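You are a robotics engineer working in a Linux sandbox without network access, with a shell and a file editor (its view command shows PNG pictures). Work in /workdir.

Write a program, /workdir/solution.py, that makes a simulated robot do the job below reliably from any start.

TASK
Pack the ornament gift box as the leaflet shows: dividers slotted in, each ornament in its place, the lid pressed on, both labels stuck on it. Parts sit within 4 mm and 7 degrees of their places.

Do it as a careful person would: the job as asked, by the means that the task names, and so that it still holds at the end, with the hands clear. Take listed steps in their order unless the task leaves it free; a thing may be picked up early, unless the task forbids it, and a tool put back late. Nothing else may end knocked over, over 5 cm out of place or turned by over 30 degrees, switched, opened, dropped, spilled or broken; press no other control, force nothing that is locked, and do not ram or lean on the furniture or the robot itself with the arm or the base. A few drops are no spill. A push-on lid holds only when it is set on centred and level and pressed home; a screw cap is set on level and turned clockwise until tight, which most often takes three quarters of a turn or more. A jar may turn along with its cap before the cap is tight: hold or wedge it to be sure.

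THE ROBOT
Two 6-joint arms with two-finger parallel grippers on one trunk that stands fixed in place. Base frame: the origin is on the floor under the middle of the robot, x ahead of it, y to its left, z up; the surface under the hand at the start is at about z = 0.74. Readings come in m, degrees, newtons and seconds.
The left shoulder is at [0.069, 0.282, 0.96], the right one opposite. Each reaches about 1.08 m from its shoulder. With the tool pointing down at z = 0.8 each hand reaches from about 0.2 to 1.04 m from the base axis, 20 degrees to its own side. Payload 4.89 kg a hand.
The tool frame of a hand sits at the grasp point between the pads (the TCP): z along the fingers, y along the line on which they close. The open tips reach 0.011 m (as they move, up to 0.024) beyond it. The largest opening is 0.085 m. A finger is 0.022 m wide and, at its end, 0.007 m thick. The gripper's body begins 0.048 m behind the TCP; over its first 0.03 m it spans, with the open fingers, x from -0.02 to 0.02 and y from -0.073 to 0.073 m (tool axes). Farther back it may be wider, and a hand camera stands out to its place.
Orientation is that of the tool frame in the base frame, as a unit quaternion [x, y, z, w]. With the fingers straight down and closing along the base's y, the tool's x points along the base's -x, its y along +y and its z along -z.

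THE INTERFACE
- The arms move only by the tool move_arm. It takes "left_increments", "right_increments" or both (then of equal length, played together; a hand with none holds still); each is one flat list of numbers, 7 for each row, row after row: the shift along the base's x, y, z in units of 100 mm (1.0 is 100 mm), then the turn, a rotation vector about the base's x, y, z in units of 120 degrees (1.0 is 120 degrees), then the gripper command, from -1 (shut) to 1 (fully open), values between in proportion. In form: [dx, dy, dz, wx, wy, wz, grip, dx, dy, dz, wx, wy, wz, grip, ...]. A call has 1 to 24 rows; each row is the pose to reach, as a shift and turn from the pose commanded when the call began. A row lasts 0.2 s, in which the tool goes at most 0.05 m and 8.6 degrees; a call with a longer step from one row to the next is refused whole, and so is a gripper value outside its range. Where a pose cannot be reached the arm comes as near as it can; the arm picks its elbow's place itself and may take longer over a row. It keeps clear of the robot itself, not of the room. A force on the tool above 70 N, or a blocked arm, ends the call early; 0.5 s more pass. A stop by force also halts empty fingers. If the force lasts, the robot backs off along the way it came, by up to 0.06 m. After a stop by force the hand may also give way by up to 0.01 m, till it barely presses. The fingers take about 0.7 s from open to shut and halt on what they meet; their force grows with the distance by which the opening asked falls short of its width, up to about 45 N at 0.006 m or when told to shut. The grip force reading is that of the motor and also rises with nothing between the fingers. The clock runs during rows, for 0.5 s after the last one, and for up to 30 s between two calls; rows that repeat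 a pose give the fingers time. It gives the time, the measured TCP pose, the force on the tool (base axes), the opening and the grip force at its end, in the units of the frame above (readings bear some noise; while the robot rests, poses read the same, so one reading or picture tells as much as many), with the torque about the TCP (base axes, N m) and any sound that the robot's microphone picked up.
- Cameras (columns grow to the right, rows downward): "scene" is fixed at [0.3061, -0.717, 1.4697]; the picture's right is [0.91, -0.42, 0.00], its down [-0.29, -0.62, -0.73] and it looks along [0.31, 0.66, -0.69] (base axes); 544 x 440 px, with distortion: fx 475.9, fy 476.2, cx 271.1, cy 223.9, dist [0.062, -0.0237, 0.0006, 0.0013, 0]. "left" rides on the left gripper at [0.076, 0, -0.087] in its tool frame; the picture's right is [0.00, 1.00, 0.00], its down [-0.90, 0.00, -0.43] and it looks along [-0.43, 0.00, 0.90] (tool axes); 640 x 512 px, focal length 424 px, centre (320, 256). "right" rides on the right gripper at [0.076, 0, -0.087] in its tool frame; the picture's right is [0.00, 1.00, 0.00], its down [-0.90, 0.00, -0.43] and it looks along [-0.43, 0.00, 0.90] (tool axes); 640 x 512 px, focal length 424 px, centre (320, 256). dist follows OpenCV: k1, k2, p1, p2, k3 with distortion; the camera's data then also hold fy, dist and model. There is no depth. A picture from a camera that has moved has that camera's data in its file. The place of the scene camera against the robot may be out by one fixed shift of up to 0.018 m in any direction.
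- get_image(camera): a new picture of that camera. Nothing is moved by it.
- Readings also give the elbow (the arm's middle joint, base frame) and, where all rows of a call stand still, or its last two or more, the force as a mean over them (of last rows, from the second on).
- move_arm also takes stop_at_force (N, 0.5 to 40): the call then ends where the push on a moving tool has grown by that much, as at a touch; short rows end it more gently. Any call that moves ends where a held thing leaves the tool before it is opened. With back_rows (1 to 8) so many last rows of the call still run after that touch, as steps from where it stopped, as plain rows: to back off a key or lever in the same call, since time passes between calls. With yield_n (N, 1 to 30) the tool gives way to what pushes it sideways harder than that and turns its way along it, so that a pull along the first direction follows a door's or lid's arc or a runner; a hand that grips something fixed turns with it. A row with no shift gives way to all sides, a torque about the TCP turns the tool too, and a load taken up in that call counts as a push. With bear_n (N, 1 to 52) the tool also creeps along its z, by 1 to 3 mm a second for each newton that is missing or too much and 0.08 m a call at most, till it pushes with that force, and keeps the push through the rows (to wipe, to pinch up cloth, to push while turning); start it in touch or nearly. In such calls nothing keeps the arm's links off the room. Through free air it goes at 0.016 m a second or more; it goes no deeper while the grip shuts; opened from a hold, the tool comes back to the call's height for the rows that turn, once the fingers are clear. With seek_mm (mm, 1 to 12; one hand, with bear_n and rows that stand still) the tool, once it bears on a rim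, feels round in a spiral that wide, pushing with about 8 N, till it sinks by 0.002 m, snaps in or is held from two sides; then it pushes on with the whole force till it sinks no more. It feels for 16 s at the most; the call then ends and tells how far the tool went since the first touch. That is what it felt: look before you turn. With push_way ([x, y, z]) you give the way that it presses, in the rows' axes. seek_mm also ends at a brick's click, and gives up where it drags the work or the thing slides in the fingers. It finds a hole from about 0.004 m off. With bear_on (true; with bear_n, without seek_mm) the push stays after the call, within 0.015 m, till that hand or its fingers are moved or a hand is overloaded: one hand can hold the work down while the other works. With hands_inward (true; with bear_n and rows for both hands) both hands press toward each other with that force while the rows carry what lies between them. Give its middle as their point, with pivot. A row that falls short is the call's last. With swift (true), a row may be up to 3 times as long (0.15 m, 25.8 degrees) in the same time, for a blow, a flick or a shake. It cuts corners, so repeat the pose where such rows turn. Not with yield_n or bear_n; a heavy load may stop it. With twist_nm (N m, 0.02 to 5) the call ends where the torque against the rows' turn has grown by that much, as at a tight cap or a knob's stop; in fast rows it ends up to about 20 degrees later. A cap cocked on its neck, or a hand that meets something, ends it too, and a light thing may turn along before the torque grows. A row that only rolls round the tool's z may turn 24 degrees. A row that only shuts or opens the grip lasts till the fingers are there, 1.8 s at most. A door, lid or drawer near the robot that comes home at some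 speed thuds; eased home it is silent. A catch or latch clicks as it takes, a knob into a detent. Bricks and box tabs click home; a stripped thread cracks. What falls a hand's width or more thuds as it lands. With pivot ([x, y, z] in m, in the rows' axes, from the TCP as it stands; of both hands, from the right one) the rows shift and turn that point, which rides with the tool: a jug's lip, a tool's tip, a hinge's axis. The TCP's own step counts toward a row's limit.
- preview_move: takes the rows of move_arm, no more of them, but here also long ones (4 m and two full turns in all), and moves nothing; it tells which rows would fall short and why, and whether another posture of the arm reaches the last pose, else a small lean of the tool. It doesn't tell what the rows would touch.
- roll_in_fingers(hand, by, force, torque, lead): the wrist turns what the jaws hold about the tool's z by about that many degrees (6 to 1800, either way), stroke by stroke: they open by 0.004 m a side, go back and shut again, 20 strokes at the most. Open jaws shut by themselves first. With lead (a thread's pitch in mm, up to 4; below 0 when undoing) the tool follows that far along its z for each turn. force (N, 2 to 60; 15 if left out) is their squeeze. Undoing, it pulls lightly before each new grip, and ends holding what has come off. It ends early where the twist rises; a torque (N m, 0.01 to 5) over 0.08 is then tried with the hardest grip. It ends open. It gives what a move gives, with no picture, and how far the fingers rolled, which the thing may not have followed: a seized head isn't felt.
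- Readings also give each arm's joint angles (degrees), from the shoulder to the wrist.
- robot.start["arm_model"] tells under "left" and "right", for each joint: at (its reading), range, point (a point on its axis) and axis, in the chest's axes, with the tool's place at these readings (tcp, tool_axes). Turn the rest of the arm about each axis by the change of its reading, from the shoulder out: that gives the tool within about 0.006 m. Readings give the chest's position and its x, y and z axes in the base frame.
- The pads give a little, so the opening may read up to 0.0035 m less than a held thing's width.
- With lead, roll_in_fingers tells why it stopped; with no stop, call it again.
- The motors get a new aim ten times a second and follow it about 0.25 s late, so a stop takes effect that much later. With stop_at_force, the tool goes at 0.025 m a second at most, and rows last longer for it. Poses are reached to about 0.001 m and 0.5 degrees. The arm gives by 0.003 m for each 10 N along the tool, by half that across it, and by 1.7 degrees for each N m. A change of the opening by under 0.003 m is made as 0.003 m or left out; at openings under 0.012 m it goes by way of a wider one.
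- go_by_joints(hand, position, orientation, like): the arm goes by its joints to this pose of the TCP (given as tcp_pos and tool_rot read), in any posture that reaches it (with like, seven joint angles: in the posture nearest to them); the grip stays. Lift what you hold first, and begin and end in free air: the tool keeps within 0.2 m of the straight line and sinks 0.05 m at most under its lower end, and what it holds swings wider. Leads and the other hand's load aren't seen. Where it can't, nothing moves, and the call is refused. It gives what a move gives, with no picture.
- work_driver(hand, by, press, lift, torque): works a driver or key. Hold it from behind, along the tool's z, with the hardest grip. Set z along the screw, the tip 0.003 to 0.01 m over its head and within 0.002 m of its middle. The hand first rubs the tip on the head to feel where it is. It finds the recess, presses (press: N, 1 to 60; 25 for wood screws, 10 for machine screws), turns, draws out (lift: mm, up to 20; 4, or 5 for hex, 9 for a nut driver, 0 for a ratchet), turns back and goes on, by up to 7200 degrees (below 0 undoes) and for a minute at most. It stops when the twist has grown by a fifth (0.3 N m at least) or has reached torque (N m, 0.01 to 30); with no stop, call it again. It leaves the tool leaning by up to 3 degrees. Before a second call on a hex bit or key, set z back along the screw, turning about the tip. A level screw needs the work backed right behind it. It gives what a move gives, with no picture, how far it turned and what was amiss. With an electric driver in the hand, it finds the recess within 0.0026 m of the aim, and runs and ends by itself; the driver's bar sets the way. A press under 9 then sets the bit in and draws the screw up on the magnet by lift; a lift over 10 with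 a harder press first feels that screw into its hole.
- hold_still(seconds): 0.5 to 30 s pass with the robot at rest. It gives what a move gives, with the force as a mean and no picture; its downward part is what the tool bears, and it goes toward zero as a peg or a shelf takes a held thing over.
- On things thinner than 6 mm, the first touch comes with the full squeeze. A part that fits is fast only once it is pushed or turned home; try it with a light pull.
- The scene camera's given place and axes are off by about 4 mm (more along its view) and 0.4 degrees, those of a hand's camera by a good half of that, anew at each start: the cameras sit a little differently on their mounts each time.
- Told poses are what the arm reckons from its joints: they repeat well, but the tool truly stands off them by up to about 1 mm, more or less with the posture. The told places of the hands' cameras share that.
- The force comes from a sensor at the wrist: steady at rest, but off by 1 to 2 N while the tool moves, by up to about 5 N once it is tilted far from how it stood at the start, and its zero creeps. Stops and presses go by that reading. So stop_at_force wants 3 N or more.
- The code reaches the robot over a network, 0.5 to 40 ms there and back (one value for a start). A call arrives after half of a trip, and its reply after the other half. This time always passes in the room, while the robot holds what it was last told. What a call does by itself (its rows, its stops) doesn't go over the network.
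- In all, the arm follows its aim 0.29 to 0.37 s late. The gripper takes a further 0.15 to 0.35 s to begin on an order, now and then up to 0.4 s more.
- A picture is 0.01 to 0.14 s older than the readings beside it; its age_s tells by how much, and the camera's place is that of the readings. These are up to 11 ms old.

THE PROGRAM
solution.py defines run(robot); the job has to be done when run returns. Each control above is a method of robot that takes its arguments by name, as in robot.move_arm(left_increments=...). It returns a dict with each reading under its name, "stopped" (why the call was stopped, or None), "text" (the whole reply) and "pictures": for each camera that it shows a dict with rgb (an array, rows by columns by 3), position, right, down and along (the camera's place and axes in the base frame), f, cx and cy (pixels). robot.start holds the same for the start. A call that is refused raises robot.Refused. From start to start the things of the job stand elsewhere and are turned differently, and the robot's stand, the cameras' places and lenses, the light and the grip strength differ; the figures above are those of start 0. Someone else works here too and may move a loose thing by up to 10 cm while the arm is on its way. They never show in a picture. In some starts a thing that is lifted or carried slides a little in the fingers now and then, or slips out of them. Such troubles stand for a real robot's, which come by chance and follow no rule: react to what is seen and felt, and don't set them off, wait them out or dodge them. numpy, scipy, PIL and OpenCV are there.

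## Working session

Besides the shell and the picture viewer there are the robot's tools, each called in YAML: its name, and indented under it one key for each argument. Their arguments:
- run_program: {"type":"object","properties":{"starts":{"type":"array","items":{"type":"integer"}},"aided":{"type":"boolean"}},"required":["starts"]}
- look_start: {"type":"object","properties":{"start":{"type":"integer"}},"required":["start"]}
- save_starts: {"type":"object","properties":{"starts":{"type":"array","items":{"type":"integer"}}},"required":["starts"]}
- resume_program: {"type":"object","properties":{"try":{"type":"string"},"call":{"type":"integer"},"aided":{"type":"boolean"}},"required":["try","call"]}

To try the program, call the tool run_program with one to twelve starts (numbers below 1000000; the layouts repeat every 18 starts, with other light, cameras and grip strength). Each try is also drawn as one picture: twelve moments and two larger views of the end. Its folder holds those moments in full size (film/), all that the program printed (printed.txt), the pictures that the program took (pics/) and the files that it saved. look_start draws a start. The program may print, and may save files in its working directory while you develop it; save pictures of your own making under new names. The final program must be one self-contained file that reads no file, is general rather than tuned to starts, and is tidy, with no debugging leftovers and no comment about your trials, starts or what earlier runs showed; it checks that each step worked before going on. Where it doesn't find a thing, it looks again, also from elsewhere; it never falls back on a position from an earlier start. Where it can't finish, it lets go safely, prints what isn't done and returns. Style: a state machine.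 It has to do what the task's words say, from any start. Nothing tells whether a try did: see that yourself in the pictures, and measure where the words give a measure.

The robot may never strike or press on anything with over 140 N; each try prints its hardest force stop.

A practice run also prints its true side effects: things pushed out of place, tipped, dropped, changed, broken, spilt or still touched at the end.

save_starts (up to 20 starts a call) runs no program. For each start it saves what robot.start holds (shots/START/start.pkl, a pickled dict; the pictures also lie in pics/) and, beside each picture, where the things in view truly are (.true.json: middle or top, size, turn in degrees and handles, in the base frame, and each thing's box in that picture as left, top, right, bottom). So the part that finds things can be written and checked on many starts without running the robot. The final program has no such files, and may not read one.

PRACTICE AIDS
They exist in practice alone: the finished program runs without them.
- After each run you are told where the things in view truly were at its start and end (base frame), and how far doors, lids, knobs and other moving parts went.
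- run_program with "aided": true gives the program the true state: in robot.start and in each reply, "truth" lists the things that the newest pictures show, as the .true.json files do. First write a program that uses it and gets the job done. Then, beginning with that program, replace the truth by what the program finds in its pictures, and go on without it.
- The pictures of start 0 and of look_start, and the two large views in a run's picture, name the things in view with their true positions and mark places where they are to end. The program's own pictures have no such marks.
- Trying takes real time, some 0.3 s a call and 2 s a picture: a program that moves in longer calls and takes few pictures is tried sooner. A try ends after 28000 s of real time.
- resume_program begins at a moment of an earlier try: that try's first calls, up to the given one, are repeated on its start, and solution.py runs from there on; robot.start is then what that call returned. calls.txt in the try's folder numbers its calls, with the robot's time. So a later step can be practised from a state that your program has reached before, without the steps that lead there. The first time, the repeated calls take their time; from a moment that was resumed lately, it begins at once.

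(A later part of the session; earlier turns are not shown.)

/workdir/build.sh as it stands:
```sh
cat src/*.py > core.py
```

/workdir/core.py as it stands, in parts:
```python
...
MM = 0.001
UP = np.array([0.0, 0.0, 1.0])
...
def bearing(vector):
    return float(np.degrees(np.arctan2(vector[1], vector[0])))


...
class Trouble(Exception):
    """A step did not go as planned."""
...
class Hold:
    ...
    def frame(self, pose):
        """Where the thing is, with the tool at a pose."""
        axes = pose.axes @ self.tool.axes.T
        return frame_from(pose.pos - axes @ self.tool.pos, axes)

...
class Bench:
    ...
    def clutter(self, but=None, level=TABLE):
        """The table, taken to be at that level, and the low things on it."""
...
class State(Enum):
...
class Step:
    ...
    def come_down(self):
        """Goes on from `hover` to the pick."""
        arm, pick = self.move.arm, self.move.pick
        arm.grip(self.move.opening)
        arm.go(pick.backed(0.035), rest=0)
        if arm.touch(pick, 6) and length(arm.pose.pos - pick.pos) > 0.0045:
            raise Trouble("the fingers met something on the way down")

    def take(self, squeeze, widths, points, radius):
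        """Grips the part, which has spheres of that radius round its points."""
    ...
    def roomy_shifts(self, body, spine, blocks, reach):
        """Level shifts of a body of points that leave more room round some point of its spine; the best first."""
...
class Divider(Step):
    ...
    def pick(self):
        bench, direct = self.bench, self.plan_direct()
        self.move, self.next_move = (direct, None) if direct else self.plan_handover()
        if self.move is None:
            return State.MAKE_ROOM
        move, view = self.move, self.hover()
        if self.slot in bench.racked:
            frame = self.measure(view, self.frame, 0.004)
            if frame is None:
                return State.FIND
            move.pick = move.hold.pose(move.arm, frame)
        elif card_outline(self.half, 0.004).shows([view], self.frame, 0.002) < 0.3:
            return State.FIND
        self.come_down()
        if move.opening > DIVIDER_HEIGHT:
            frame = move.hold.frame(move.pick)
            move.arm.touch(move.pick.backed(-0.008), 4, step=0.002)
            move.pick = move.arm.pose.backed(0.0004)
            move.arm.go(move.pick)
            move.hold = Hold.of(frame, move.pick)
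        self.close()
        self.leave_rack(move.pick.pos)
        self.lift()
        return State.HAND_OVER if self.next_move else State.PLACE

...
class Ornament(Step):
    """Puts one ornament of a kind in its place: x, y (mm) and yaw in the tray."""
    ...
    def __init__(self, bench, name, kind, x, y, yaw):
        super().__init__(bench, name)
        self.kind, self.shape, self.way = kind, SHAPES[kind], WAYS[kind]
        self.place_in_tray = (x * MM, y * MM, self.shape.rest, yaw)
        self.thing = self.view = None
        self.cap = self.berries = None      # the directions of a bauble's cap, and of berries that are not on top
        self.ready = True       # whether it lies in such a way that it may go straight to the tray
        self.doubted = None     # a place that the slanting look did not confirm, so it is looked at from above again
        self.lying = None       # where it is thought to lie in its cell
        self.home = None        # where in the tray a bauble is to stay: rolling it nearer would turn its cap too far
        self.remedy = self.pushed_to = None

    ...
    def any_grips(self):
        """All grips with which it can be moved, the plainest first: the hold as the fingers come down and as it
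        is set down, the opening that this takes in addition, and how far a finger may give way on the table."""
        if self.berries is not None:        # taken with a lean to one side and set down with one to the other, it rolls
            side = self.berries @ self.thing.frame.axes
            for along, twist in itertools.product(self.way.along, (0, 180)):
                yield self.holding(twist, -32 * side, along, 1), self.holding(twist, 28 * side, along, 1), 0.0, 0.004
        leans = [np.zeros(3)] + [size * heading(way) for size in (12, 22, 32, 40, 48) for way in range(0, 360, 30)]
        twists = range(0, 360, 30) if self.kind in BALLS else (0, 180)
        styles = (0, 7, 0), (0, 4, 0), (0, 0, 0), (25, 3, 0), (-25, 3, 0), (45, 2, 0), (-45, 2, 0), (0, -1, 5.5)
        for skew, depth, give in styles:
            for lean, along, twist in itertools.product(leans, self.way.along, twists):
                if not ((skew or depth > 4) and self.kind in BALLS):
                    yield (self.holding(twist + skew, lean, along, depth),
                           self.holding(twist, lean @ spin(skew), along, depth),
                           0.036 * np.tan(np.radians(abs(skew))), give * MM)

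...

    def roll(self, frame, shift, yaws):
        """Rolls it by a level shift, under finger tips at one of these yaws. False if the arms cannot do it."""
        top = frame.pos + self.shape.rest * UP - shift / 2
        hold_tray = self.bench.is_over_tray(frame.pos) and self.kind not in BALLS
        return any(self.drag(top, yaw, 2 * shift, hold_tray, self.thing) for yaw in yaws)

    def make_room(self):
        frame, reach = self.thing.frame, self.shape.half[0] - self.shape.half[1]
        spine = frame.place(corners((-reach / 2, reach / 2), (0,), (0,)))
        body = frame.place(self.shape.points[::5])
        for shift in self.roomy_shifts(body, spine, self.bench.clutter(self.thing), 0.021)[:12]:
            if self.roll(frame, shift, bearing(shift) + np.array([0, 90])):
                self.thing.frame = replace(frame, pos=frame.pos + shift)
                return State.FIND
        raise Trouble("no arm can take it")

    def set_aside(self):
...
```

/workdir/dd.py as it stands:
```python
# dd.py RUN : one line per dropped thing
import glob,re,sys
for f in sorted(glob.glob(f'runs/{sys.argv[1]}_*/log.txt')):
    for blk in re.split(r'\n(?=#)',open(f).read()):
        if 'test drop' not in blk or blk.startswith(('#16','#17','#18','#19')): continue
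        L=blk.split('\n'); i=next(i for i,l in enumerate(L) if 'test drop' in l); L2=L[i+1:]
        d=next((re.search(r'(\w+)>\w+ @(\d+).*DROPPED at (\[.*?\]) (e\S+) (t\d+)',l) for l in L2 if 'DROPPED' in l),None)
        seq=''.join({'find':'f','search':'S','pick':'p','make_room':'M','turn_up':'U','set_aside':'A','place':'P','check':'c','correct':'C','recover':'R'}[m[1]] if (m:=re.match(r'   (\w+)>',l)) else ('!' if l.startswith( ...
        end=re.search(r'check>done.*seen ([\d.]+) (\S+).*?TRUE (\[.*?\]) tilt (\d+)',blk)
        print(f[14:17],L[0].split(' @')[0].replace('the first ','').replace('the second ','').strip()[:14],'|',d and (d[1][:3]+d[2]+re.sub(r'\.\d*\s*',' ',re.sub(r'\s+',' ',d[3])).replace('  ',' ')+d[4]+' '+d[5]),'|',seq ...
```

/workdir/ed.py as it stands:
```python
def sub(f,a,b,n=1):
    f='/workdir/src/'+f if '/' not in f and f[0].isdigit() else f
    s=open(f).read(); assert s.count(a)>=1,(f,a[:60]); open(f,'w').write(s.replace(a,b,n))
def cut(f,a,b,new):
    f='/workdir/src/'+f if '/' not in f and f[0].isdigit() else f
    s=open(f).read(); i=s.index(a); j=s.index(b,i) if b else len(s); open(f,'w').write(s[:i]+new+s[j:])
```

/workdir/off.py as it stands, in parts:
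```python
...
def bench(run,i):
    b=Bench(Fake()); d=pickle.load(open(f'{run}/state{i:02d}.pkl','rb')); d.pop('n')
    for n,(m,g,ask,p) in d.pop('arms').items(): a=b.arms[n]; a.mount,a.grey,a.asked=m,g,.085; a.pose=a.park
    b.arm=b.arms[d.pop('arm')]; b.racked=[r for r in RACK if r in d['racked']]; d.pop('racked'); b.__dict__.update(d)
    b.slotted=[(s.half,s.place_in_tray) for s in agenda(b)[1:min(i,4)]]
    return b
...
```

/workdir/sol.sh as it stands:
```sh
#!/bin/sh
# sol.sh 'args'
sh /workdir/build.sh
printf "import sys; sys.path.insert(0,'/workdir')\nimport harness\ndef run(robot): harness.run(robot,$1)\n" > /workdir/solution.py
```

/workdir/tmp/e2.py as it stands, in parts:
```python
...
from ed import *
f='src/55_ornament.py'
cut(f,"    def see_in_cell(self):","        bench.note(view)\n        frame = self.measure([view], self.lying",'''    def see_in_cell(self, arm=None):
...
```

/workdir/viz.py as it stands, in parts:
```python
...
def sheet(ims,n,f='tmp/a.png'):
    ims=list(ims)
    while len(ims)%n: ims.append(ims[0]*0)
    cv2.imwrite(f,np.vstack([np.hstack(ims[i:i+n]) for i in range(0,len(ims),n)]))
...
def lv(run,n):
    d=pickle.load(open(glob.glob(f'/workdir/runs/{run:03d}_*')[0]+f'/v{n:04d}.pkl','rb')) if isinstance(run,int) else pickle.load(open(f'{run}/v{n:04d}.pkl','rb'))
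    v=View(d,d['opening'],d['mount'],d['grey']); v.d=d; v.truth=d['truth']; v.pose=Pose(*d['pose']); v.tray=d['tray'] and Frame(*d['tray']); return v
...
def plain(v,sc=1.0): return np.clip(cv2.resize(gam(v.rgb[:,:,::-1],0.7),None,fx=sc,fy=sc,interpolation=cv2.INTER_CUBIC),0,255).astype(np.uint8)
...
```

run_program:
  starts: [141,142,144,146,147,148]
  aided: true

```text
start 141: the program ran to its end; ended at 1301 s after 553 calls; force stops 0; side effects: none; picture: runs/112_start141/film.png
truly, at the start (base frame, m): large kraft tray middle [0.439, -0.077, 0.762], turned -38.0 degrees; long divider middle [0.659, -0.115, 0.764], turned -108.0 degrees; short divider middle [0.691, -0.126, 0.764], turned -108.0 degrees; short divider middle [0.724, -0.136, 0.764], turned -108.0 degrees; red bauble middle [0.832, 0.32, 0.76], turned -126.0 degrees; red bauble middle [0.717, 0.253, 0.764], turned -145.0 degrees; gold bauble middle [0.642, 0.077, 0.76], turned 90.0 degrees; gold bauble middle [0.475, 0.136, 0.764], turned 177.0 degrees; red yarn ball middle [0.422, 0.118, 0.756], turned -95.0 degrees; red yarn ball middle [0.494, 0.358, 0.76], turned -119.0 degrees; gilded pine cone middle [0.623, 0.32, 0.759], turned 180.0 degrees; gilded pine cone middle [0.623, 0.2, 0.759], turned 0.0 degrees; berry sprig middle [0.679, 0.396, 0.757], turned -125.0 degrees; cinnamon bundle middle [0.832, 0.26, 0.752], turned -177.0 degrees; berry sprig middle [0.3, 0.274, 0.754], turned -3.0 degrees; cinnamon bundle middle [0.682, 0.15, 0.756], turned 5.0 degrees
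truly, at the end (base frame, m): large kraft tray middle [0.436, -0.08, 0.762], turned -39.0 degrees; long divider middle [0.436, -0.08, 0.762], turned 141.0 degrees; short divider middle [0.392, -0.044, 0.762], turned -129.0 degrees; short divider middle [0.481, -0.115, 0.762], turned -128.0 degrees; gold bauble middle [0.475, 0.136, 0.764], turned 177.0 degrees; red yarn ball middle [0.423, 0.119, 0.756], turned -96.0 degrees; berry sprig middle [0.45, -0.063, 0.758], turned 51.0 degrees; cinnamon bundle middle [0.474, -0.033, 0.756], turned -38.0 degrees; berry sprig middle [0.422, -0.098, 0.758], turned -129.0 degrees; cinnamon bundle middle [0.398, -0.127, 0.756], turned -39.0 degrees; striped price label middle [0.535, -0.263, 0.78], turned -37.0 degrees; plain caution label middle [0.496, -0.313, 0.78], turned -37.0 degrees; clear rosette lid middle [0.769, -0.407, 0.766], turned 8.0 degrees; label dispenser middle [0.535, -0.303, 0.76], turned -127.0 degrees; stock card middle [0.615, 0.26, 0.744], turned -90.0 degrees
The box is packed.
calls 553 pics 152 t 1301.1

start 142: the program ran to its end; ended at 842 s after 396 calls; force stops 0; side effects: none; picture: runs/112_start142/film.png
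truly, at the start (base frame, m): large kraft tray middle [0.393, 0.053, 0.762], turned -7.0 degrees; long divider middle [0.697, 0.093, 0.764], turned -89.0 degrees; short divider middle [0.731, 0.094, 0.764], turned -89.0 degrees; short divider middle [0.765, 0.095, 0.764], turned -89.0 degrees; red bauble middle [0.53, 0.471, 0.764], turned 17.0 degrees; red bauble middle [0.605, 0.204, 0.76], turned -4.0 degrees; gold bauble middle [0.621, 0.508, 0.76], turned 92.0 degrees; gold bauble middle [0.415, 0.396, 0.76], turned 83.0 degrees; red yarn ball middle [0.377, 0.518, 0.756], turned -66.0 degrees; red yarn ball middle [0.407, 0.261, 0.756], turned -101.0 degrees; gilded pine cone middle [0.628, 0.427, 0.759], turned -179.0 degrees; gilded pine cone middle [0.63, 0.307, 0.759], turned 1.0 degrees; berry sprig middle [0.606, 0.05, 0.754], turned 46.0 degrees; cinnamon bundle middle [0.76, 0.516, 0.755], turned -151.0 degrees; berry sprig middle [0.741, 0.345, 0.758], turned 12.0 degrees; cinnamon bundle middle [0.879, 0.399, 0.752], turned -89.0 degrees
truly, at the end (base frame, m): large kraft tray middle [0.395, 0.048, 0.762], turned -7.0 degrees; long divider middle [0.396, 0.048, 0.762], turned -7.0 degrees; short divider middle [0.339, 0.055, 0.762], turned -97.0 degrees; short divider middle [0.452, 0.041, 0.762], turned -97.0 degrees; red yarn ball middle [0.407, 0.261, 0.756], turned -101.0 degrees; berry sprig middle [0.391, 0.027, 0.758], turned -96.0 degrees; cinnamon bundle middle [0.387, -0.013, 0.756], turned 173.0 degrees; berry sprig middle [0.397, 0.07, 0.758], turned 84.0 degrees; cinnamon bundle middle [0.401, 0.109, 0.756], turned -6.0 degrees; striped price label middle [0.486, -0.176, 0.78], turned 9.0 degrees; plain caution label middle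 [0.496, -0.239, 0.78], turned 9.0 degrees; clear rosette lid middle [0.679, -0.174, 0.766], turned -95.0 degrees; stock card middle [0.621, 0.367, 0.744], turned -89.0 degrees; label dispenser middle [0.515, -0.204, 0.76], turned -81.0 degrees
The box is packed.
calls 396 pics 105 t 841.9

start 144: the program ran to its end; ended at 746 s after 379 calls; force stops 0; side effects: none; picture: runs/112_start144/film.png
truly, at the start (base frame, m): large kraft tray middle [0.674, -0.017, 0.762], turned -93.0 degrees; long divider middle [0.795, -0.017, 0.764], turned -89.0 degrees; short divider middle [0.829, -0.016, 0.764], turned -89.0 degrees; short divider middle [0.863, -0.015, 0.764], turned -89.0 degrees; red bauble middle [0.613, 0.172, 0.764], turned 70.0 degrees; red bauble middle [0.479, 0.311, 0.76], turned 46.0 degrees; gold bauble middle [0.717, 0.26, 0.764], turned -2.0 degrees; gold bauble middle [0.827, 0.187, 0.764], turned -169.0 degrees; red yarn ball middle [0.83, 0.093, 0.756], turned 101.0 degrees; red yarn ball middle [0.407, 0.286, 0.756], turned -175.0 degrees; gilded pine cone middle [0.731, 0.325, 0.759], turned -180.0 degrees; gilded pine cone middle [0.732, 0.205, 0.759], turned 0.0 degrees; berry sprig middle [0.717, 0.413, 0.757], turned 57.0 degrees; cinnamon bundle middle [0.845, 0.329, 0.756], turned -90.0 degrees; berry sprig middle [0.509, 0.053, 0.754], turned 179.0 degrees; cinnamon bundle middle [1.006, 0.342, 0.752], turned -86.0 degrees
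truly, at the end (base frame, m): large kraft tray middle [0.674, -0.017, 0.762], turned -93.0 degrees; long divider middle [0.673, -0.018, 0.762], turned -93.0 degrees; short divider middle [0.676, 0.04, 0.762], turned 176.0 degrees; short divider middle [0.671, -0.075, 0.762], turned 177.0 degrees; red bauble middle [0.613, 0.172, 0.764], turned 70.0 degrees; red bauble middle [0.479, 0.311, 0.76], turned 46.0 degrees; gold bauble middle [0.717, 0.26, 0.764], turned -2.0 degrees; gold bauble middle [0.827, 0.187, 0.764], turned -169.0 degrees; red yarn ball middle [0.83, 0.093, 0.756], turned 101.0 degrees; red yarn ball middle [0.407, 0.286, 0.756], turned -175.0 degrees; gilded pine cone middle [0.731, 0.325, 0.76], turned -180.0 degrees; gilded pine cone middle [0.732, 0.205, 0.76], turned 0.0 degrees; berry sprig middle [0.695, -0.019, 0.758], turned -3.0 degrees; cinnamon bundle middle [0.612, -0.014, 0.756], turned -93.0 degrees; berry sprig middle [0.651, -0.016, 0.758], turned 177.0 degrees; cinnamon bundle middle [0.736, -0.021, 0.756], turned 87.0 degrees
The box is packed.
calls 379 pics 93 t 746.2

start 146: the program ran to its end; ended at 829 s after 409 calls; force stops 0; side effects: none; picture: runs/112_start146/film.png
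truly, at the start (base frame, m): large kraft tray middle [0.46, 0.019, 0.762], turned 175.0 degrees; long divider middle [0.673, -0.016, 0.764], turned -73.0 degrees; short divider middle [0.705, -0.006, 0.764], turned -73.0 degrees; short divider middle [0.738, 0.003, 0.764], turned -73.0 degrees; red bauble middle [0.395, 0.298, 0.76], turned -24.0 degrees; red bauble middle [0.645, 0.492, 0.756], turned 125.0 degrees; gold bauble middle [0.338, 0.161, 0.76], turned -31.0 degrees; gold bauble middle [0.508, 0.212, 0.764], turned 23.0 degrees; red yarn ball middle [0.727, 0.388, 0.76], turned 85.0 degrees; red yarn ball middle [0.717, 0.463, 0.756], turned 27.0 degrees; gilded pine cone middle [0.623, 0.37, 0.759], turned 180.0 degrees; gilded pine cone middle [0.623, 0.25, 0.759], turned 0.0 degrees; berry sprig middle [0.812, 0.305, 0.754], turned -7.0 degrees; cinnamon bundle middle [0.437, 0.448, 0.752], turned -158.0 degrees; berry sprig middle [0.678, 0.248, 0.758], turned 0.0 degrees; cinnamon bundle middle [0.741, 0.188, 0.756], turned 81.0 degrees
truly, at the end (base frame, m): large kraft tray middle [0.457, 0.02, 0.762], turned 175.0 degrees; long divider middle [0.456, 0.02, 0.762], turned 175.0 degrees; short divider middle [0.399, 0.025, 0.762], turned -95.0 degrees; short divider middle [0.513, 0.015, 0.762], turned -94.0 degrees; gold bauble middle [0.338, 0.161, 0.76], turned -31.0 degrees; gold bauble middle [0.508, 0.212, 0.764], turned 23.0 degrees; berry sprig middle [0.459, 0.043, 0.758], turned 85.0 degrees; cinnamon bundle middle [0.463, 0.081, 0.756], turned 175.0 degrees; berry sprig middle [0.455, -0.001, 0.758], turned -95.0 degrees; cinnamon bundle middle [0.451, -0.039, 0.756], turned 174.0 degrees; striped price label middle [0.479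, -0.235, 0.78], turned 13.0 degrees; plain caution label middle [0.493, -0.298, 0.78], turned 13.0 degrees; clear rosette lid middle [0.661, -0.299, 0.766], turned -95.0 degrees; label dispenser middle [0.51, -0.261, 0.76], turned -77.0 degrees; stock card middle [0.615, 0.309, 0.744], turned -90.0 degrees
The box is packed.
calls 409 pics 105 t 829.1

start 147: the program ran to its end; ended at 879 s after 415 calls; force stops 0; side effects: none; picture: runs/112_start147/film.png
truly, at the start (base frame, m): large kraft tray middle [0.437, -0.062, 0.762], turned 95.0 degrees; long divider middle [0.659, -0.07, 0.764], turned -90.0 degrees; short divider middle [0.693, -0.07, 0.764], turned -90.0 degrees; short divider middle [0.727, -0.07, 0.764], turned -90.0 degrees; red bauble middle [0.377, 0.151, 0.76], turned 170.0 degrees; red bauble middle [0.598, 0.032, 0.76], turned -106.0 degrees; gold bauble middle [0.73, 0.046, 0.76], turned -179.0 degrees; gold bauble middle [0.74, 0.16, 0.764], turned 3.0 degrees; red yarn ball middle [0.427, 0.336, 0.756], turned -38.0 degrees; red yarn ball middle [0.718, 0.253, 0.76], turned -147.0 degrees; gilded pine cone middle [0.623, 0.32, 0.759], turned 180.0 degrees; gilded pine cone middle [0.623, 0.2, 0.759], turned 0.0 degrees; berry sprig middle [0.654, 0.407, 0.757], turned -150.0 degrees; cinnamon bundle middle [0.79, 0.402, 0.754], turned 58.0 degrees; berry sprig middle [0.524, 0.389, 0.758], turned -22.0 degrees; cinnamon bundle middle [0.876, 0.25, 0.752], turned -34.0 degrees
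truly, at the end (base frame, m): large kraft tray middle [0.434, -0.062, 0.762], turned 95.0 degrees; long divider middle [0.434, -0.061, 0.762], turned -85.0 degrees; short divider middle [0.429, -0.004, 0.762], turned -175.0 degrees; short divider middle [0.44, -0.118, 0.762], turned -174.0 degrees; red bauble middle [0.377, 0.151, 0.76], turned 170.0 degrees; red bauble middle [0.598, 0.032, 0.76], turned -106.0 degrees; gold bauble middle [0.73, 0.046, 0.76], turned -179.0 degrees; gold bauble middle [0.74, 0.152, 0.764], turned 7.0 degrees; red yarn ball middle [0.427, 0.336, 0.756], turned -38.0 degrees; red yarn ball middle [0.71, 0.244, 0.76], turned -142.0 degrees; gilded pine cone middle [0.614, 0.304, 0.76], turned -176.0 degrees; gilded pine cone middle [0.594, 0.175, 0.758], turned -97.0 degrees; berry sprig middle [0.541, 0.101, 0.755], turned -86.0 degrees; cinnamon bundle middle [0.494, -0.057, 0.756], turned 96.0 degrees; berry sprig middle [0.412, -0.063, 0.758], turned -175.0 degrees; cinnamon bundle middle [0.374, -0.068, 0.756], turned -85.0 degrees
Not done: the second berry sprig (the fingers met something on the way down)
calls 415 pics 113 t 879.2

start 148: the program ran to its end; ended at 839 s after 408 calls; force stops 0; side effects: none; picture: runs/112_start148/film.png
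truly, at the start (base frame, m): large kraft tray middle [0.58, -0.016, 0.762], turned -130.0 degrees; long divider middle [0.894, -0.064, 0.764], turned -90.0 degrees; short divider middle [0.928, -0.064, 0.764], turned -90.0 degrees; short divider middle [0.962, -0.064, 0.764], turned -90.0 degrees; red bauble middle [0.552, 0.286, 0.76], turned 63.0 degrees; red bauble middle [0.726, 0.196, 0.764], turned 8.0 degrees; gold bauble middle [0.784, 0.003, 0.76], turned 159.0 degrees; gold bauble middle [0.81, 0.098, 0.76], turned -7.0 degrees; red yarn ball middle [0.557, 0.189, 0.756], turned -68.0 degrees; red yarn ball middle [0.729, 0.39, 0.76], turned 122.0 degrees; gilded pine cone middle [0.815, 0.37, 0.759], turned 178.0 degrees; gilded pine cone middle [0.811, 0.25, 0.759], turned -2.0 degrees; berry sprig middle [0.638, 0.401, 0.757], turned 46.0 degrees; cinnamon bundle middle [1.117, 0.328, 0.752], turned -97.0 degrees; berry sprig middle [1.03, 0.25, 0.754], turned 27.0 degrees; cinnamon bundle middle [0.913, 0.184, 0.756], turned -153.0 degrees
truly, at the end (base frame, m): large kraft tray middle [0.577, -0.015, 0.762], turned -130.0 degrees; long divider middle [0.578, -0.014, 0.762], turned -130.0 degrees; short divider middle [0.615, 0.03, 0.762], turned 140.0 degrees; short divider middle [0.541, -0.058, 0.762], turned 140.0 degrees; red bauble middle [0.552, 0.286, 0.76], turned 63.0 degrees; red bauble middle [0.726, 0.196, 0.764], turned 8.0 degrees; gold bauble middle [0.784, 0.003, 0.76], turned 159.0 degrees; gold bauble middle [0.81, 0.098, 0.76], turned -7.0 degrees; red yarn ball middle [0.558, 0.189, 0.756], turned -66.0 degrees; red yarn ball middle [0.729, 0.39, 0.76], turned 122.0 degrees; gilded pine cone middle [0.815, 0.37, 0.76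], turned 178.0 degrees; gilded pine cone middle [0.811, 0.25, 0.76], turned -2.0 degrees; berry sprig middle [0.561, 0.0, 0.758], turned 140.0 degrees; cinnamon bundle middle [0.622, -0.053, 0.756], turned 51.0 degrees; berry sprig middle [0.594, -0.028, 0.758], turned -40.0 degrees; cinnamon bundle middle [0.529, 0.025, 0.756], turned 49.0 degrees
The box is packed.
calls 408 pics 104 t 839.1
```

```bash
cd /workdir && python3 dd.py 112; awk '/^#15 /,0' runs/112_start147/log.txt | cut -c1-170; awk '/^#12 /,/^#15/' runs/112_start147/log.txt | cut -c1-150
```

```text
141 #13 cinnamon b | fin197[-56 -98 -32 ]e2.3 t0 | Rfp!Rcfp!Rcfp!Rcfp!RcfpAfpPcCc | ('done', '1.0', '0')
141 #14 berry spri | fin336[ 195 -109 -30 ]e3.3 t180 | RfpAf!Rcf!RcfpAfpAfpPcCc | ('done', '1.4', '0')
141 #15 berry spri | fin504[ 102 -469 -26 ]e2.4 t0 | RfpAfpPcCc | ('done', '0.5', '0')
142 #13 cinnamon b | fin197[ -82 -119 -32 ]e2.0 t0 | RfpPcCc | ('done', '1.3', '0')
142 #14 berry spri | fin259[-21 18 -10 ]e6.7 t33 | RfpAfpPcCc | ('done', '0.6', '0')
142 #15 berry spri | fin350[ -91 -183 -29 ]e5.6 t71 | RfpAfpPcCc | ('done', '0.1', '0')
144 #13 cinnamon b | rec182[ 58 -67 9 ]e0.6 t55 | RpAfpPcCcCc | ('done', '1.9', '60')
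144 #14 berry spri | fin280[ 32 121 -30 ]e2.2 t0 | RfpPcCc | ('done', '0.9', '0')
144 #15 berry spri | rec333[ 71 -35 12 ]e6.1 t4 | RpAfpPcCc | ('done', '1.2', '0')
146 #13 cinnamon b | fin207[ 20 -223 -27 ]e3.8 t6 | RfpPcCc | ('done', '2.0', '0')
146 #14 berry spri | fin276[-185 -208 -26 ]e2.3 t0 | RfpPcCc | ('done', '1.3', '0')
146 #15 berry spri | fin336[-254 -236 -26 ]e2.2 t180 | RfpAfpAfpPcCc | ('done', '1.3', '0')
147 #13 cinnamon b | fin189[ 151 -210 -29 ]e1.1 t60 | RfpPcCc | ('done', '1.0', '60')
147 #14 berry spri | fin260[230 -53 -26 ]e2.2 t0 | RfpPcCc | ('done', '0.5', '0')
147 #15 berry spri | fin331[ 174 -122 -29 ]e4.4 t109 | Rf!Rcf!Rcf!Rcf!Rcf! | FAIL
148 #13 cinnamon b | fin192[ 333 -122 -32 ]e1.9 t60 | RfpPcCc | ('done', '1.6', '60')
148 #14 berry spri | fin262[141 93 -29 ]e7.7 t71 | RfpAfpPcCc | ('done', '0.4', '0')
148 #15 berry spri | fin356[ 105 -109 -30 ]e2.2 t0 | RfpAfpPcCc | ('done', '0.3', '0')
#15 the second berry sprig  @285 t=593
   find>pick @287 cpu 0
the second berry sprig: test drop 0.82
   recover>find @320 cpu 5
   find>pick @331 cpu 2 DROPPED at [ 174.7 -122.   -29. ] e4.4 t109 p0
the second berry sprig: the fingers met something on the way down
   recover>check @337 cpu 0
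   check>find @337 cpu 0 trayerr [-1.1 -0.3  0.2]
   find>pick @348 cpu 2 DROPPED at [ 171.7 -121.8  -29. ] e4.2 t109 p0
the second berry sprig: the fingers met something on the way down
   recover>check @356 cpu 0
   check>find @356 cpu 0 trayerr [-1.1 -0.3  0.2]
   find>pick @368 cpu 2 DROPPED at [ 167.7 -121.4  -29. ] e4.6 t109 p0
the second berry sprig: the fingers met something on the way down
   recover>check @374 cpu 0
   check>find @374 cpu 0 trayerr [-1.1 -0.3  0.2]
   find>pick @385 cpu 2 DROPPED at [ 161.6 -121.9  -29. ] e3.3 t109 p0
the second berry sprig: the fingers met something on the way down
   recover>check @393 cpu 0
   check>find @393 cpu 0 trayerr [-1.1 -0.3  0.2]
   find>pick @406 cpu 2 DROPPED at [ 158.6 -121.6  -29. ] e4.7 t109 p0
the second berry sprig: the fingers met something on the way down
Not done: the second berry sprig (the fingers met something on the way down)
calls 415 pics 113 t 879.2
#12 the first cinnamon bundle  @125 t=275
   find>pick @128 cpu 0
   pick>place @136 cpu 0 left lean 0 yaw -34 open 42 w 28.1 
   place>check @145 cpu 1 trayerr [-0.7 -0.1  0.2]
   check>correct @147 cpu 1 err [ -0.4 -14.3   0.1] trayerr [-0.7 -0.   0.2] TRUE [  0.  -14.2   0. ] tilt 0
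   correct>check @151 cpu 0 push
   check>done @153 cpu 1 err [-0.2  0.4 -0.9] seen 0.5 -0.9 trayerr [-0.8  0.1  0.2] TRUE [-0.7 -0.1  0. ] tilt 0
#13 the second cinnamon bundle  @153 t=333
   find>pick @155 cpu 0
the second cinnamon bundle: test drop 0.63
   recover>find @178 cpu 2
   find>pick @189 cpu 2 DROPPED at [ 151.2 -210.7  -29. ] e1.1 t60 p0
   pick>place @198 cpu 0 left lean 0 yaw -88 open 42 w 28.1 
   place>check @207 cpu 1 trayerr [-0.8  0.1  0.1]
   check>correct @209 cpu 1 err [ -0.  -14.6  -0.1] trayerr [-1.   0.1  0.2] TRUE [ -0.  -14.2   0. ] tilt 60
   correct>check @213 cpu 0 push
   check>done @215 cpu 1 err [ 0.1 -1.   0.7] seen 1.0 0.7 trayerr [-1.1 -0.2  0.2] TRUE [-0.2 -0.2  1. ] tilt 60
#14 the first berry sprig  @215 t=454
   find>pick @217 cpu 0
      heard 228 thud
the first berry sprig: test drop 0.64
   recover>find @249 cpu 3
   find>pick @260 cpu 2 DROPPED at [230.2 -53.8 -26. ] e2.2 t0 p0
   pick>place @268 cpu 0 left lean 0 yaw -11 open 44 w 25.7 
   place>check @277 cpu 1 trayerr [-0.7 -0.5  0.3]
   check>correct @279 cpu 1 err [ 1.   7.5 -1.8] trayerr [-0.9  0.1  0.2] TRUE [ 0.5  7.4 -1. ] tilt 0
   correct>check @283 cpu 0 push
   check>done @285 cpu 1 err [ 0.5  0.2 -0.7] seen 0.5 -0.7 trayerr [-1.1 -0.3  0.2] TRUE [0.9 0.3 0. ] tilt 0
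#15 the second berry sprig  @285 t=593
```

```bash
cd /workdir && awk '$1>=331 && $1<=338 || $1>=349 && $1<=356' runs/112_start147/moves.txt | cut -c1-170; awk '/^#13 /,/^#15/' runs/112_start141/log.txt | cut -c1-150; cat > t_v.py <<'E'
from viz import *
import sys
ims=[]
for a in sys.argv[1:]:
    run,ns=a.split(':')
    fs=sorted(int(f[-8:-4]) for f in glob.glob(f'runs/{run}/v*.pkl'))
    for n in ns.split(','):
        n=min(k for k in fs if k>=int(n)); im=plain(lv('runs/'+run,n),.7); cv2.putText(im,f'{run[-3:]} {n}',(5,20),0,.6,(0,255,255),2); ims.append(im)
sheet(ims,3)
E
python3 t_v.py 112_start147:331,332,349 112_start141:197,198,215
```

```text
332 l t696 [544.7 159.4 817.3] F [0.2 0.4 0.1] T [ 0. 50. 20.] w 85.2 rows 14 stop None 
334 l t698 [544.6 159.4 817.4] F [0.5 0.5 0.2] T [  0. 100. -10.] w 43.5 rows 2 stop None 
335 l t699 [545.4 151.5 801.1] F [0.2 0.5 0.3] T [-20.  60.  20.] w 43.5 rows 1 stop None 
336 l t702 [544.6 136.2 777. ] F [-0.4 -0.1  1.4] T [-20.  10.  10.] w 43.5 rows 9 stop 6 stopped in row 9 (left hand): the force on the tool changed 
337 l t703 [544.9 163.6 819.3] F [ 0.4 -0.1 -0.3] T [ 20.  60. -10.] w 43.5 rows 5 stop None 
338 l t706 [568.6 120.4 866.1] F [-0.5 -0.9 -0.7] T [130. -10. -50.] w 84.8 rows 11 stop None 
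349 l t729 [ 400.  350. 1080.] F [-0.1 -0.5 -0.6] T [ 80. -20. -10.] w 84.8 rows 13 stop None 
350 r t735 [514.2  57.6 911.8] F [ 0.3 -0.8 -1.1] T [ 0. 60.  0.] w 84.8 rows 22 stop None 
351 r t737 [535.5 156.2 817.9] F [ 1.2 -1.  -1.3] T [-30. 170. -70.] w 84.8 rows 8 stop None 
353 r t739 [535.6 156.2 818. ] F [ 1.2 -0.7 -1.3] T [-50. 170. -60.] w 44.0 rows 2 stop None 
354 r t740 [535.3 148.2 798.9] F [ 0.6  0.1 -1. ] T [-120.   90.  -10.] w 44.0 rows 1 stop None 
355 r t743 [535.3 134.4 776.7] F [ 0.2 -1.3  0.3] T [-80.  70.  10.] w 44.0 rows 9 stop 6 stopped in row 9 (right hand): the force on the tool changed
356 r t744 [534.8 160.9 819. ] F [ 0.9 -0.8 -1.5] T [-90. 140. -40.] w 44.0 rows 5 stop None 
#13 the second cinnamon bundle  @153 t=332
   find>pick @155 cpu 0
      heard 165 thud
the second cinnamon bundle: test drop 0.79
   recover>find @186 cpu 4
   find>pick @197 cpu 2 DROPPED at [-56.6 -98.  -32. ] e2.3 t0 p0
   pick>make_room @197 cpu 58 left lean 0 yaw 3 open 42 w 85.3 
the second cinnamon bundle: no arm can take it
   recover>check @197 cpu 0
   check>find @197 cpu 0 trayerr [-0.2  0.6  0.5]
   find>pick @208 cpu 2 DROPPED at [-56.6 -98.  -32. ] e2.2 t0 p0
   pick>make_room @208 cpu 65 left lean 0 yaw 3 open 42 w 85.3 
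the second cinnamon bundle: no arm can take it
   recover>check @208 cpu 0
   check>find @208 cpu 0 trayerr [-0.2  0.6  0.5]
   find>pick @219 cpu 2 DROPPED at [-56.6 -98.  -32. ] e2.2 t0 p0
   pick>make_room @219 cpu 69 left lean 0 yaw 3 open 42 w 85.3 
the second cinnamon bundle: no arm can take it
   recover>check @219 cpu 0
   check>find @219 cpu 0 trayerr [-0.2  0.6  0.5]
   find>pick @230 cpu 2 DROPPED at [-56.6 -98.  -32. ] e2.3 t0 p0
   pick>make_room @230 cpu 69 left lean 0 yaw 3 open 42 w 85.3 
the second cinnamon bundle: no arm can take it
   recover>check @230 cpu 0
   check>find @230 cpu 0 trayerr [-0.2  0.6  0.5]
   find>pick @241 cpu 2 DROPPED at [-56.6 -98.  -32. ] e2.1 t0 p0
   pick>set_aside @249 cpu 75 right lean 40 yaw 140 open 34 w 25.2 ASIDE
   set_aside>find @253 cpu 0
   find>pick @263 cpu 2 DROPPED at [-31. 193. -32.] e2.3 t0 p0
   pick>place @271 cpu 0 right lean 0 yaw 31 open 42 w 28.1 
   place>check @280 cpu 1 trayerr [-0.4  0.8  0.3]
   check>correct @282 cpu 1 err [ -0.9 -14.8  -0.1] trayerr [-0.8  0.8  0.2] TRUE [  0.1 -14.2   0. ] tilt 0
   correct>check @286 cpu 0 push
   check>done @288 cpu 1 err [-0.8 -0.6  0.6] seen 1.0 0.6 trayerr [-0.6  0.8  0.2] TRUE [0. 0. 1.] tilt 0
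#14 the first berry sprig  @288 t=750
   find>pick @291 cpu 0
      heard 302 thud
the first berry sprig: test drop 0.69
   recover>find @323 cpu 4
   find>pick @336 cpu 2 DROPPED at [ 195.9 -109.4  -30. ] e3.3 t180 p0
   pick>set_aside @346 cpu 1 right lean 32 yaw 189 open 44 w 25.5 ASIDE
   set_aside>find @352 cpu 0
   find>pick @362 cpu 2 DROPPED at [-39.6 186.3 -29. ] e5.2 t109 p0
the first berry sprig: the left arm fell short
   recover>check @366 cpu 0
   check>find @366 cpu 0 trayerr [-0.6  0.8  0.2]
   find>pick @377 cpu 2 DROPPED at [-39.6 186.3 -29. ] e3.4 t109 p0
the first berry sprig: the left arm fell short
   recover>check @383 cpu 0
   check>find @383 cpu 0 trayerr [-0.6  0.8  0.2]
   find>pick @396 cpu 2 DROPPED at [-39.6 186.3 -29. ] e5.5 t109 p0
   pick>set_aside @405 cpu 1 right lean 0 yaw -104 open 44 w 24.4 ASIDE
   set_aside>find @409 cpu 0
   find>pick @419 cpu 2 DROPPED at [ -10.4 -181.7  -29. ] e3.6 t71 p0
   pick>set_aside @427 cpu 1 right lean 32 yaw 88 open 44 w 26.0 ASIDE
   set_aside>find @431 cpu 0
   find>pick @441 cpu 2 DROPPED at [-30.1 195.2 -30. ] e2.3 t0 p0
   pick>place @449 cpu 0 right lean 0 yaw 30 open 44 w 26.0 
   place>check @458 cpu 1 trayerr [-0.6  0.7  0.3]
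   check>correct @460 cpu 1 err [-0.8  9.7 -1.3] trayerr [-0.8  0.7  0.3] TRUE [-1.   9.7  0. ] tilt 0
   correct>check @464 cpu 0 push
   check>done @466 cpu 1 err [-0.7  1.2 -0.7] seen 1.4 -0.7 trayerr [-1.   0.5  0.2] TRUE [-0.4  1.1  0. ] tilt 0
#15 the second berry sprig  @466 t=1120
```

View /workdir/tmp/a.png

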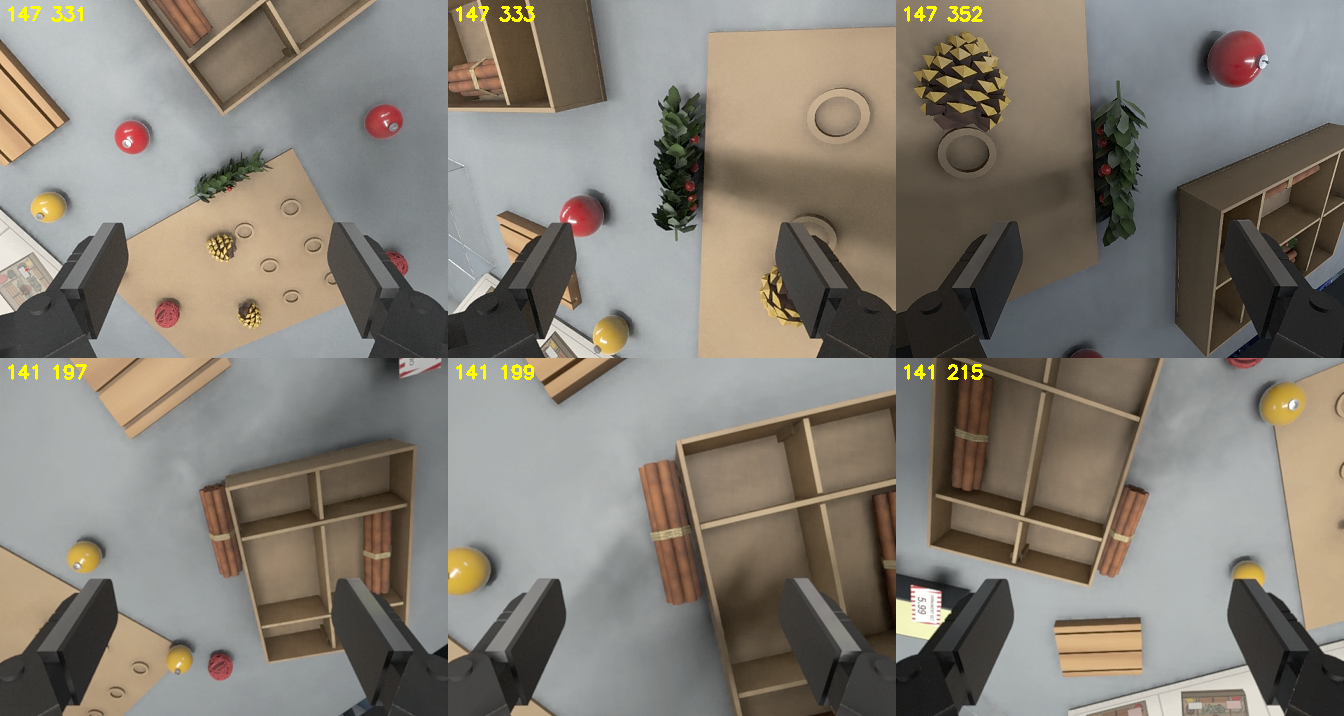

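```bash
cd /workdir && cat > e1.py <<'E'
from ed import *
sub('55_ornament.py','''    def roll(self, frame, shift, yaws):
        """Rolls it by a level shift, under finger tips at one of these yaws. False if the arms cannot do it."""
        top = frame.pos + self.shape.rest * UP - shift / 2
''','''    def roll(self, frame, shift, yaws, behind=0.5):
        """Rolls it by a level shift, under finger tips at one of these yaws, which start that share of the shift
        behind its top. False if the arms cannot do it."""
        top = frame.pos + self.shape.rest * UP - behind * shift
''')
sub('55_ornament.py','''        for shift in self.roomy_shifts(body, spine, self.bench.clutter(self.thing), 0.021)[:12]:
            if self.roll(frame, shift, bearing(shift) + np.array([0, 90])):
                self.thing.frame = replace(frame, pos=frame.pos + shift)
                return State.FIND
        raise Trouble("no arm can take it")
''','''        for most, behind in ((0.021, 0.5), (0.009, -0.3)):
            for shift in self.roomy_shifts(body, spine, self.bench.clutter(self.thing), most)[:12]:
                if self.roll(frame, shift, bearing(shift) + np.array([0, 90]), behind):
                    self.thing.frame = replace(frame, pos=frame.pos + shift)
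                    return State.FIND
        raise Trouble("no arm can take it")
''')
sub('55_ornament.py','''        if self.berries is not None:        # taken with a lean to one side and set down with one to the other, it rolls
''','''        if self.berries is not None and not self.balked:    # taken with a lean and set down with the opposite, it rolls
''')
sub('55_ornament.py','''        self.lying = None       # where it is thought''','''        self.balked = False     # whether the last grip on it has failed
        self.lying = None       # where it is thought''')
sub('55_ornament.py','''        self.come_down()
        self.take(self.way.squeeze * MM, (0.018, 0.036), np.linspace((-reach, 0, 0), (reach, 0, 0), 5), 0.02)
''','''        self.balked = True
        self.come_down()
        self.take(self.way.squeeze * MM, (0.018, 0.036), np.linspace((-reach, 0, 0), (reach, 0, 0), 5), 0.02)
        self.balked = False
''')
E
python3 e1.py; sh sol.sh "first=13,last=13,restore='/workdir/runs/112_start141/state13.pkl'"; awk 'length>120' core.py; sed -n '180,188p' runs/112_start141/calls.txt | cut -c1-120
```

```text
180 387.5 s get_image
181 389.8 s move_arm
182 389.8 s get_image
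183 394.0 s move_arm
184 394.0 s get_image
185 398.1 s move_arm
186 398.2 s get_image
187 402.2 s move_arm
188 402.2 s get_image
```

resume_program:
  try: "112_start141"
  call: 186
  aided: true

```text
start 141: the program ran to its end; ended at 589 s after 76 calls; force stops 0; side effects: none; picture: runs/113_start141/film.png
truly, at the start (base frame, m): large kraft tray middle [0.439, -0.077, 0.762], turned -38.0 degrees; long divider middle [0.659, -0.115, 0.764], turned -108.0 degrees; short divider middle [0.691, -0.126, 0.764], turned -108.0 degrees; short divider middle [0.724, -0.136, 0.764], turned -108.0 degrees; red bauble middle [0.832, 0.32, 0.76], turned -126.0 degrees; red bauble middle [0.717, 0.253, 0.764], turned -145.0 degrees; gold bauble middle [0.642, 0.077, 0.76], turned 90.0 degrees; gold bauble middle [0.475, 0.136, 0.764], turned 177.0 degrees; red yarn ball middle [0.422, 0.118, 0.756], turned -95.0 degrees; red yarn ball middle [0.494, 0.358, 0.76], turned -119.0 degrees; gilded pine cone middle [0.623, 0.32, 0.759], turned 180.0 degrees; gilded pine cone middle [0.623, 0.2, 0.759], turned 0.0 degrees; berry sprig middle [0.679, 0.396, 0.757], turned -125.0 degrees; cinnamon bundle middle [0.832, 0.26, 0.752], turned -177.0 degrees; berry sprig middle [0.3, 0.274, 0.754], turned -3.0 degrees; cinnamon bundle middle [0.682, 0.15, 0.756], turned 5.0 degrees
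truly, at the end (base frame, m): large kraft tray middle [0.436, -0.08, 0.762], turned -39.0 degrees; long divider middle [0.436, -0.08, 0.762], turned 141.0 degrees; short divider middle [0.392, -0.044, 0.762], turned -129.0 degrees; short divider middle [0.481, -0.115, 0.762], turned -128.0 degrees; gold bauble middle [0.642, 0.077, 0.76], turned 90.0 degrees; gold bauble middle [0.475, 0.136, 0.764], turned 177.0 degrees; cinnamon bundle middle [0.474, -0.032, 0.756], turned -38.0 degrees; cinnamon bundle middle [0.398, -0.127, 0.756], turned -39.0 degrees; striped price label middle [0.535, -0.263, 0.78], turned -37.0 degrees; plain caution label middle [0.496, -0.313, 0.78], turned -37.0 degrees; clear rosette lid middle [0.769, -0.407, 0.766], turned 8.0 degrees; label dispenser middle [0.535, -0.303, 0.76], turned -127.0 degrees; stock card middle [0.615, 0.26, 0.744], turned -90.0 degrees
The box is packed.
calls 229 pics 19 t 588.8
```

```bash
cd /workdir && cut -c1-150 runs/113_*/log.txt
```

```text
#13 the second cinnamon bundle  @153 t=0
   find>find @157 cpu 1
   find>search @157 cpu 0
   search>find @185 cpu 7
   find>pick @187 cpu 0
   pick>set_aside @197 cpu 73 right lean 40 yaw 140 open 34 w 25.2 ASIDE
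   set_aside>find @201 cpu 0
   find>pick @203 cpu 0
   pick>place @211 cpu 0 right lean 0 yaw 31 open 42 w 28.1 
   place>check @220 cpu 2 trayerr [-0.6  0.6  0.4]
   check>correct @222 cpu 1 err [ -0.5 -14.6  -0. ] trayerr [-0.7  0.6  0.2] TRUE [  0.1 -14.2   0. ] tilt 0
   correct>check @226 cpu 0 push
   check>done @228 cpu 1 err [-0.6  0.4  0.6] seen 0.7 0.6 trayerr [-0.5  0.5  0.2] TRUE [0.7 0.8 1. ] tilt 0
The box is packed.
calls 229 pics 19 t 588.8
```

```bash
cd /workdir && cat > solution.py <<'E'
import sys; sys.path.insert(0,'/workdir')
import harness,core
def run(robot):
    f=core.Ornament.plan_aside
    core.Ornament.plan_aside=lambda s: f(s) if s.visits[core.State.MAKE_ROOM] else None
    harness.run(robot,first=13,last=13,restore='/workdir/runs/112_start141/state13.pkl')
E
```

```text
(no output)
```

resume_program:
  try: "112_start141"
  call: 186
  aided: true

```text
start 141: the program ran to its end; ended at 584 s after 85 calls; force stops 0; side effects: none; picture: runs/114_start141/film.png
truly, at the start (base frame, m): large kraft tray middle [0.439, -0.077, 0.762], turned -38.0 degrees; long divider middle [0.659, -0.115, 0.764], turned -108.0 degrees; short divider middle [0.691, -0.126, 0.764], turned -108.0 degrees; short divider middle [0.724, -0.136, 0.764], turned -108.0 degrees; red bauble middle [0.832, 0.32, 0.76], turned -126.0 degrees; red bauble middle [0.717, 0.253, 0.764], turned -145.0 degrees; gold bauble middle [0.642, 0.077, 0.76], turned 90.0 degrees; gold bauble middle [0.475, 0.136, 0.764], turned 177.0 degrees; red yarn ball middle [0.422, 0.118, 0.756], turned -95.0 degrees; red yarn ball middle [0.494, 0.358, 0.76], turned -119.0 degrees; gilded pine cone middle [0.623, 0.32, 0.759], turned 180.0 degrees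; gilded pine cone middle [0.623, 0.2, 0.759], turned 0.0 degrees; berry sprig middle [0.679, 0.396, 0.757], turned -125.0 degrees; cinnamon bundle middle [0.832, 0.26, 0.752], turned -177.0 degrees; berry sprig middle [0.3, 0.274, 0.754], turned -3.0 degrees; cinnamon bundle middle [0.682, 0.15, 0.756], turned 5.0 degrees
truly, at the end (base frame, m): large kraft tray middle [0.437, -0.079, 0.762], turned -39.0 degrees; long divider middle [0.437, -0.079, 0.762], turned 142.0 degrees; short divider middle [0.392, -0.043, 0.762], turned -129.0 degrees; short divider middle [0.482, -0.115, 0.762], turned -128.0 degrees; gold bauble middle [0.642, 0.077, 0.76], turned 90.0 degrees; gold bauble middle [0.475, 0.136, 0.764], turned 177.0 degrees; cinnamon bundle middle [0.475, -0.032, 0.756], turned 142.0 degrees; cinnamon bundle middle [0.399, -0.127, 0.756], turned -39.0 degrees; striped price label middle [0.535, -0.263, 0.78], turned -37.0 degrees; plain caution label middle [0.496, -0.313, 0.78], turned -37.0 degrees; clear rosette lid middle [0.769, -0.407, 0.766], turned 8.0 degrees; label dispenser middle [0.535, -0.303, 0.76], turned -127.0 degrees; stock card middle [0.615, 0.26, 0.744], turned -90.0 degrees
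The box is packed.
calls 238 pics 20 t 584.5
```

```bash
cd /workdir && cut -c1-150 runs/114_*/log.txt
```

```text
#13 the second cinnamon bundle  @153 t=0
   find>find @157 cpu 0
   find>search @157 cpu 0
   search>find @185 cpu 5
   find>pick @187 cpu 0
   pick>make_room @187 cpu 0
   make_room>find @191 cpu 1
   find>pick @193 cpu 0
   pick>set_aside @203 cpu 3 right lean 12 yaw 140 open 34 w 28.1 ASIDE
   set_aside>find @208 cpu 0
   find>pick @210 cpu 0
   pick>place @219 cpu 0 right lean 0 yaw 121 open 42 w 28.1 
   place>check @229 cpu 1 trayerr [-0.4  1.2  0.5]
   check>correct @231 cpu 1 err [ -1.3 -14.9  -0.2] trayerr [-0.6  1.2  0.3] TRUE [ -0.5 -14.9   0. ] tilt 0
   correct>check @235 cpu 0 push
   check>done @237 cpu 1 err [-0.9 -0.   0.7] seen 0.9 0.7 trayerr [-0.8  1.5  0.3] TRUE [0. 0. 1.] tilt 0
The box is packed.
calls 238 pics 20 t 584.5
```

```bash
cd /workdir && sh sol.sh "" && cat solution.py && rm -rf tmp/src_115 && cp -r src tmp/src_115 && df -h /workdir | tail -1
```

```text
import sys; sys.path.insert(0,'/workdir')
import harness
def run(robot): harness.run(robot,)
/dev/vda        252G   35G   48G  43% /
```

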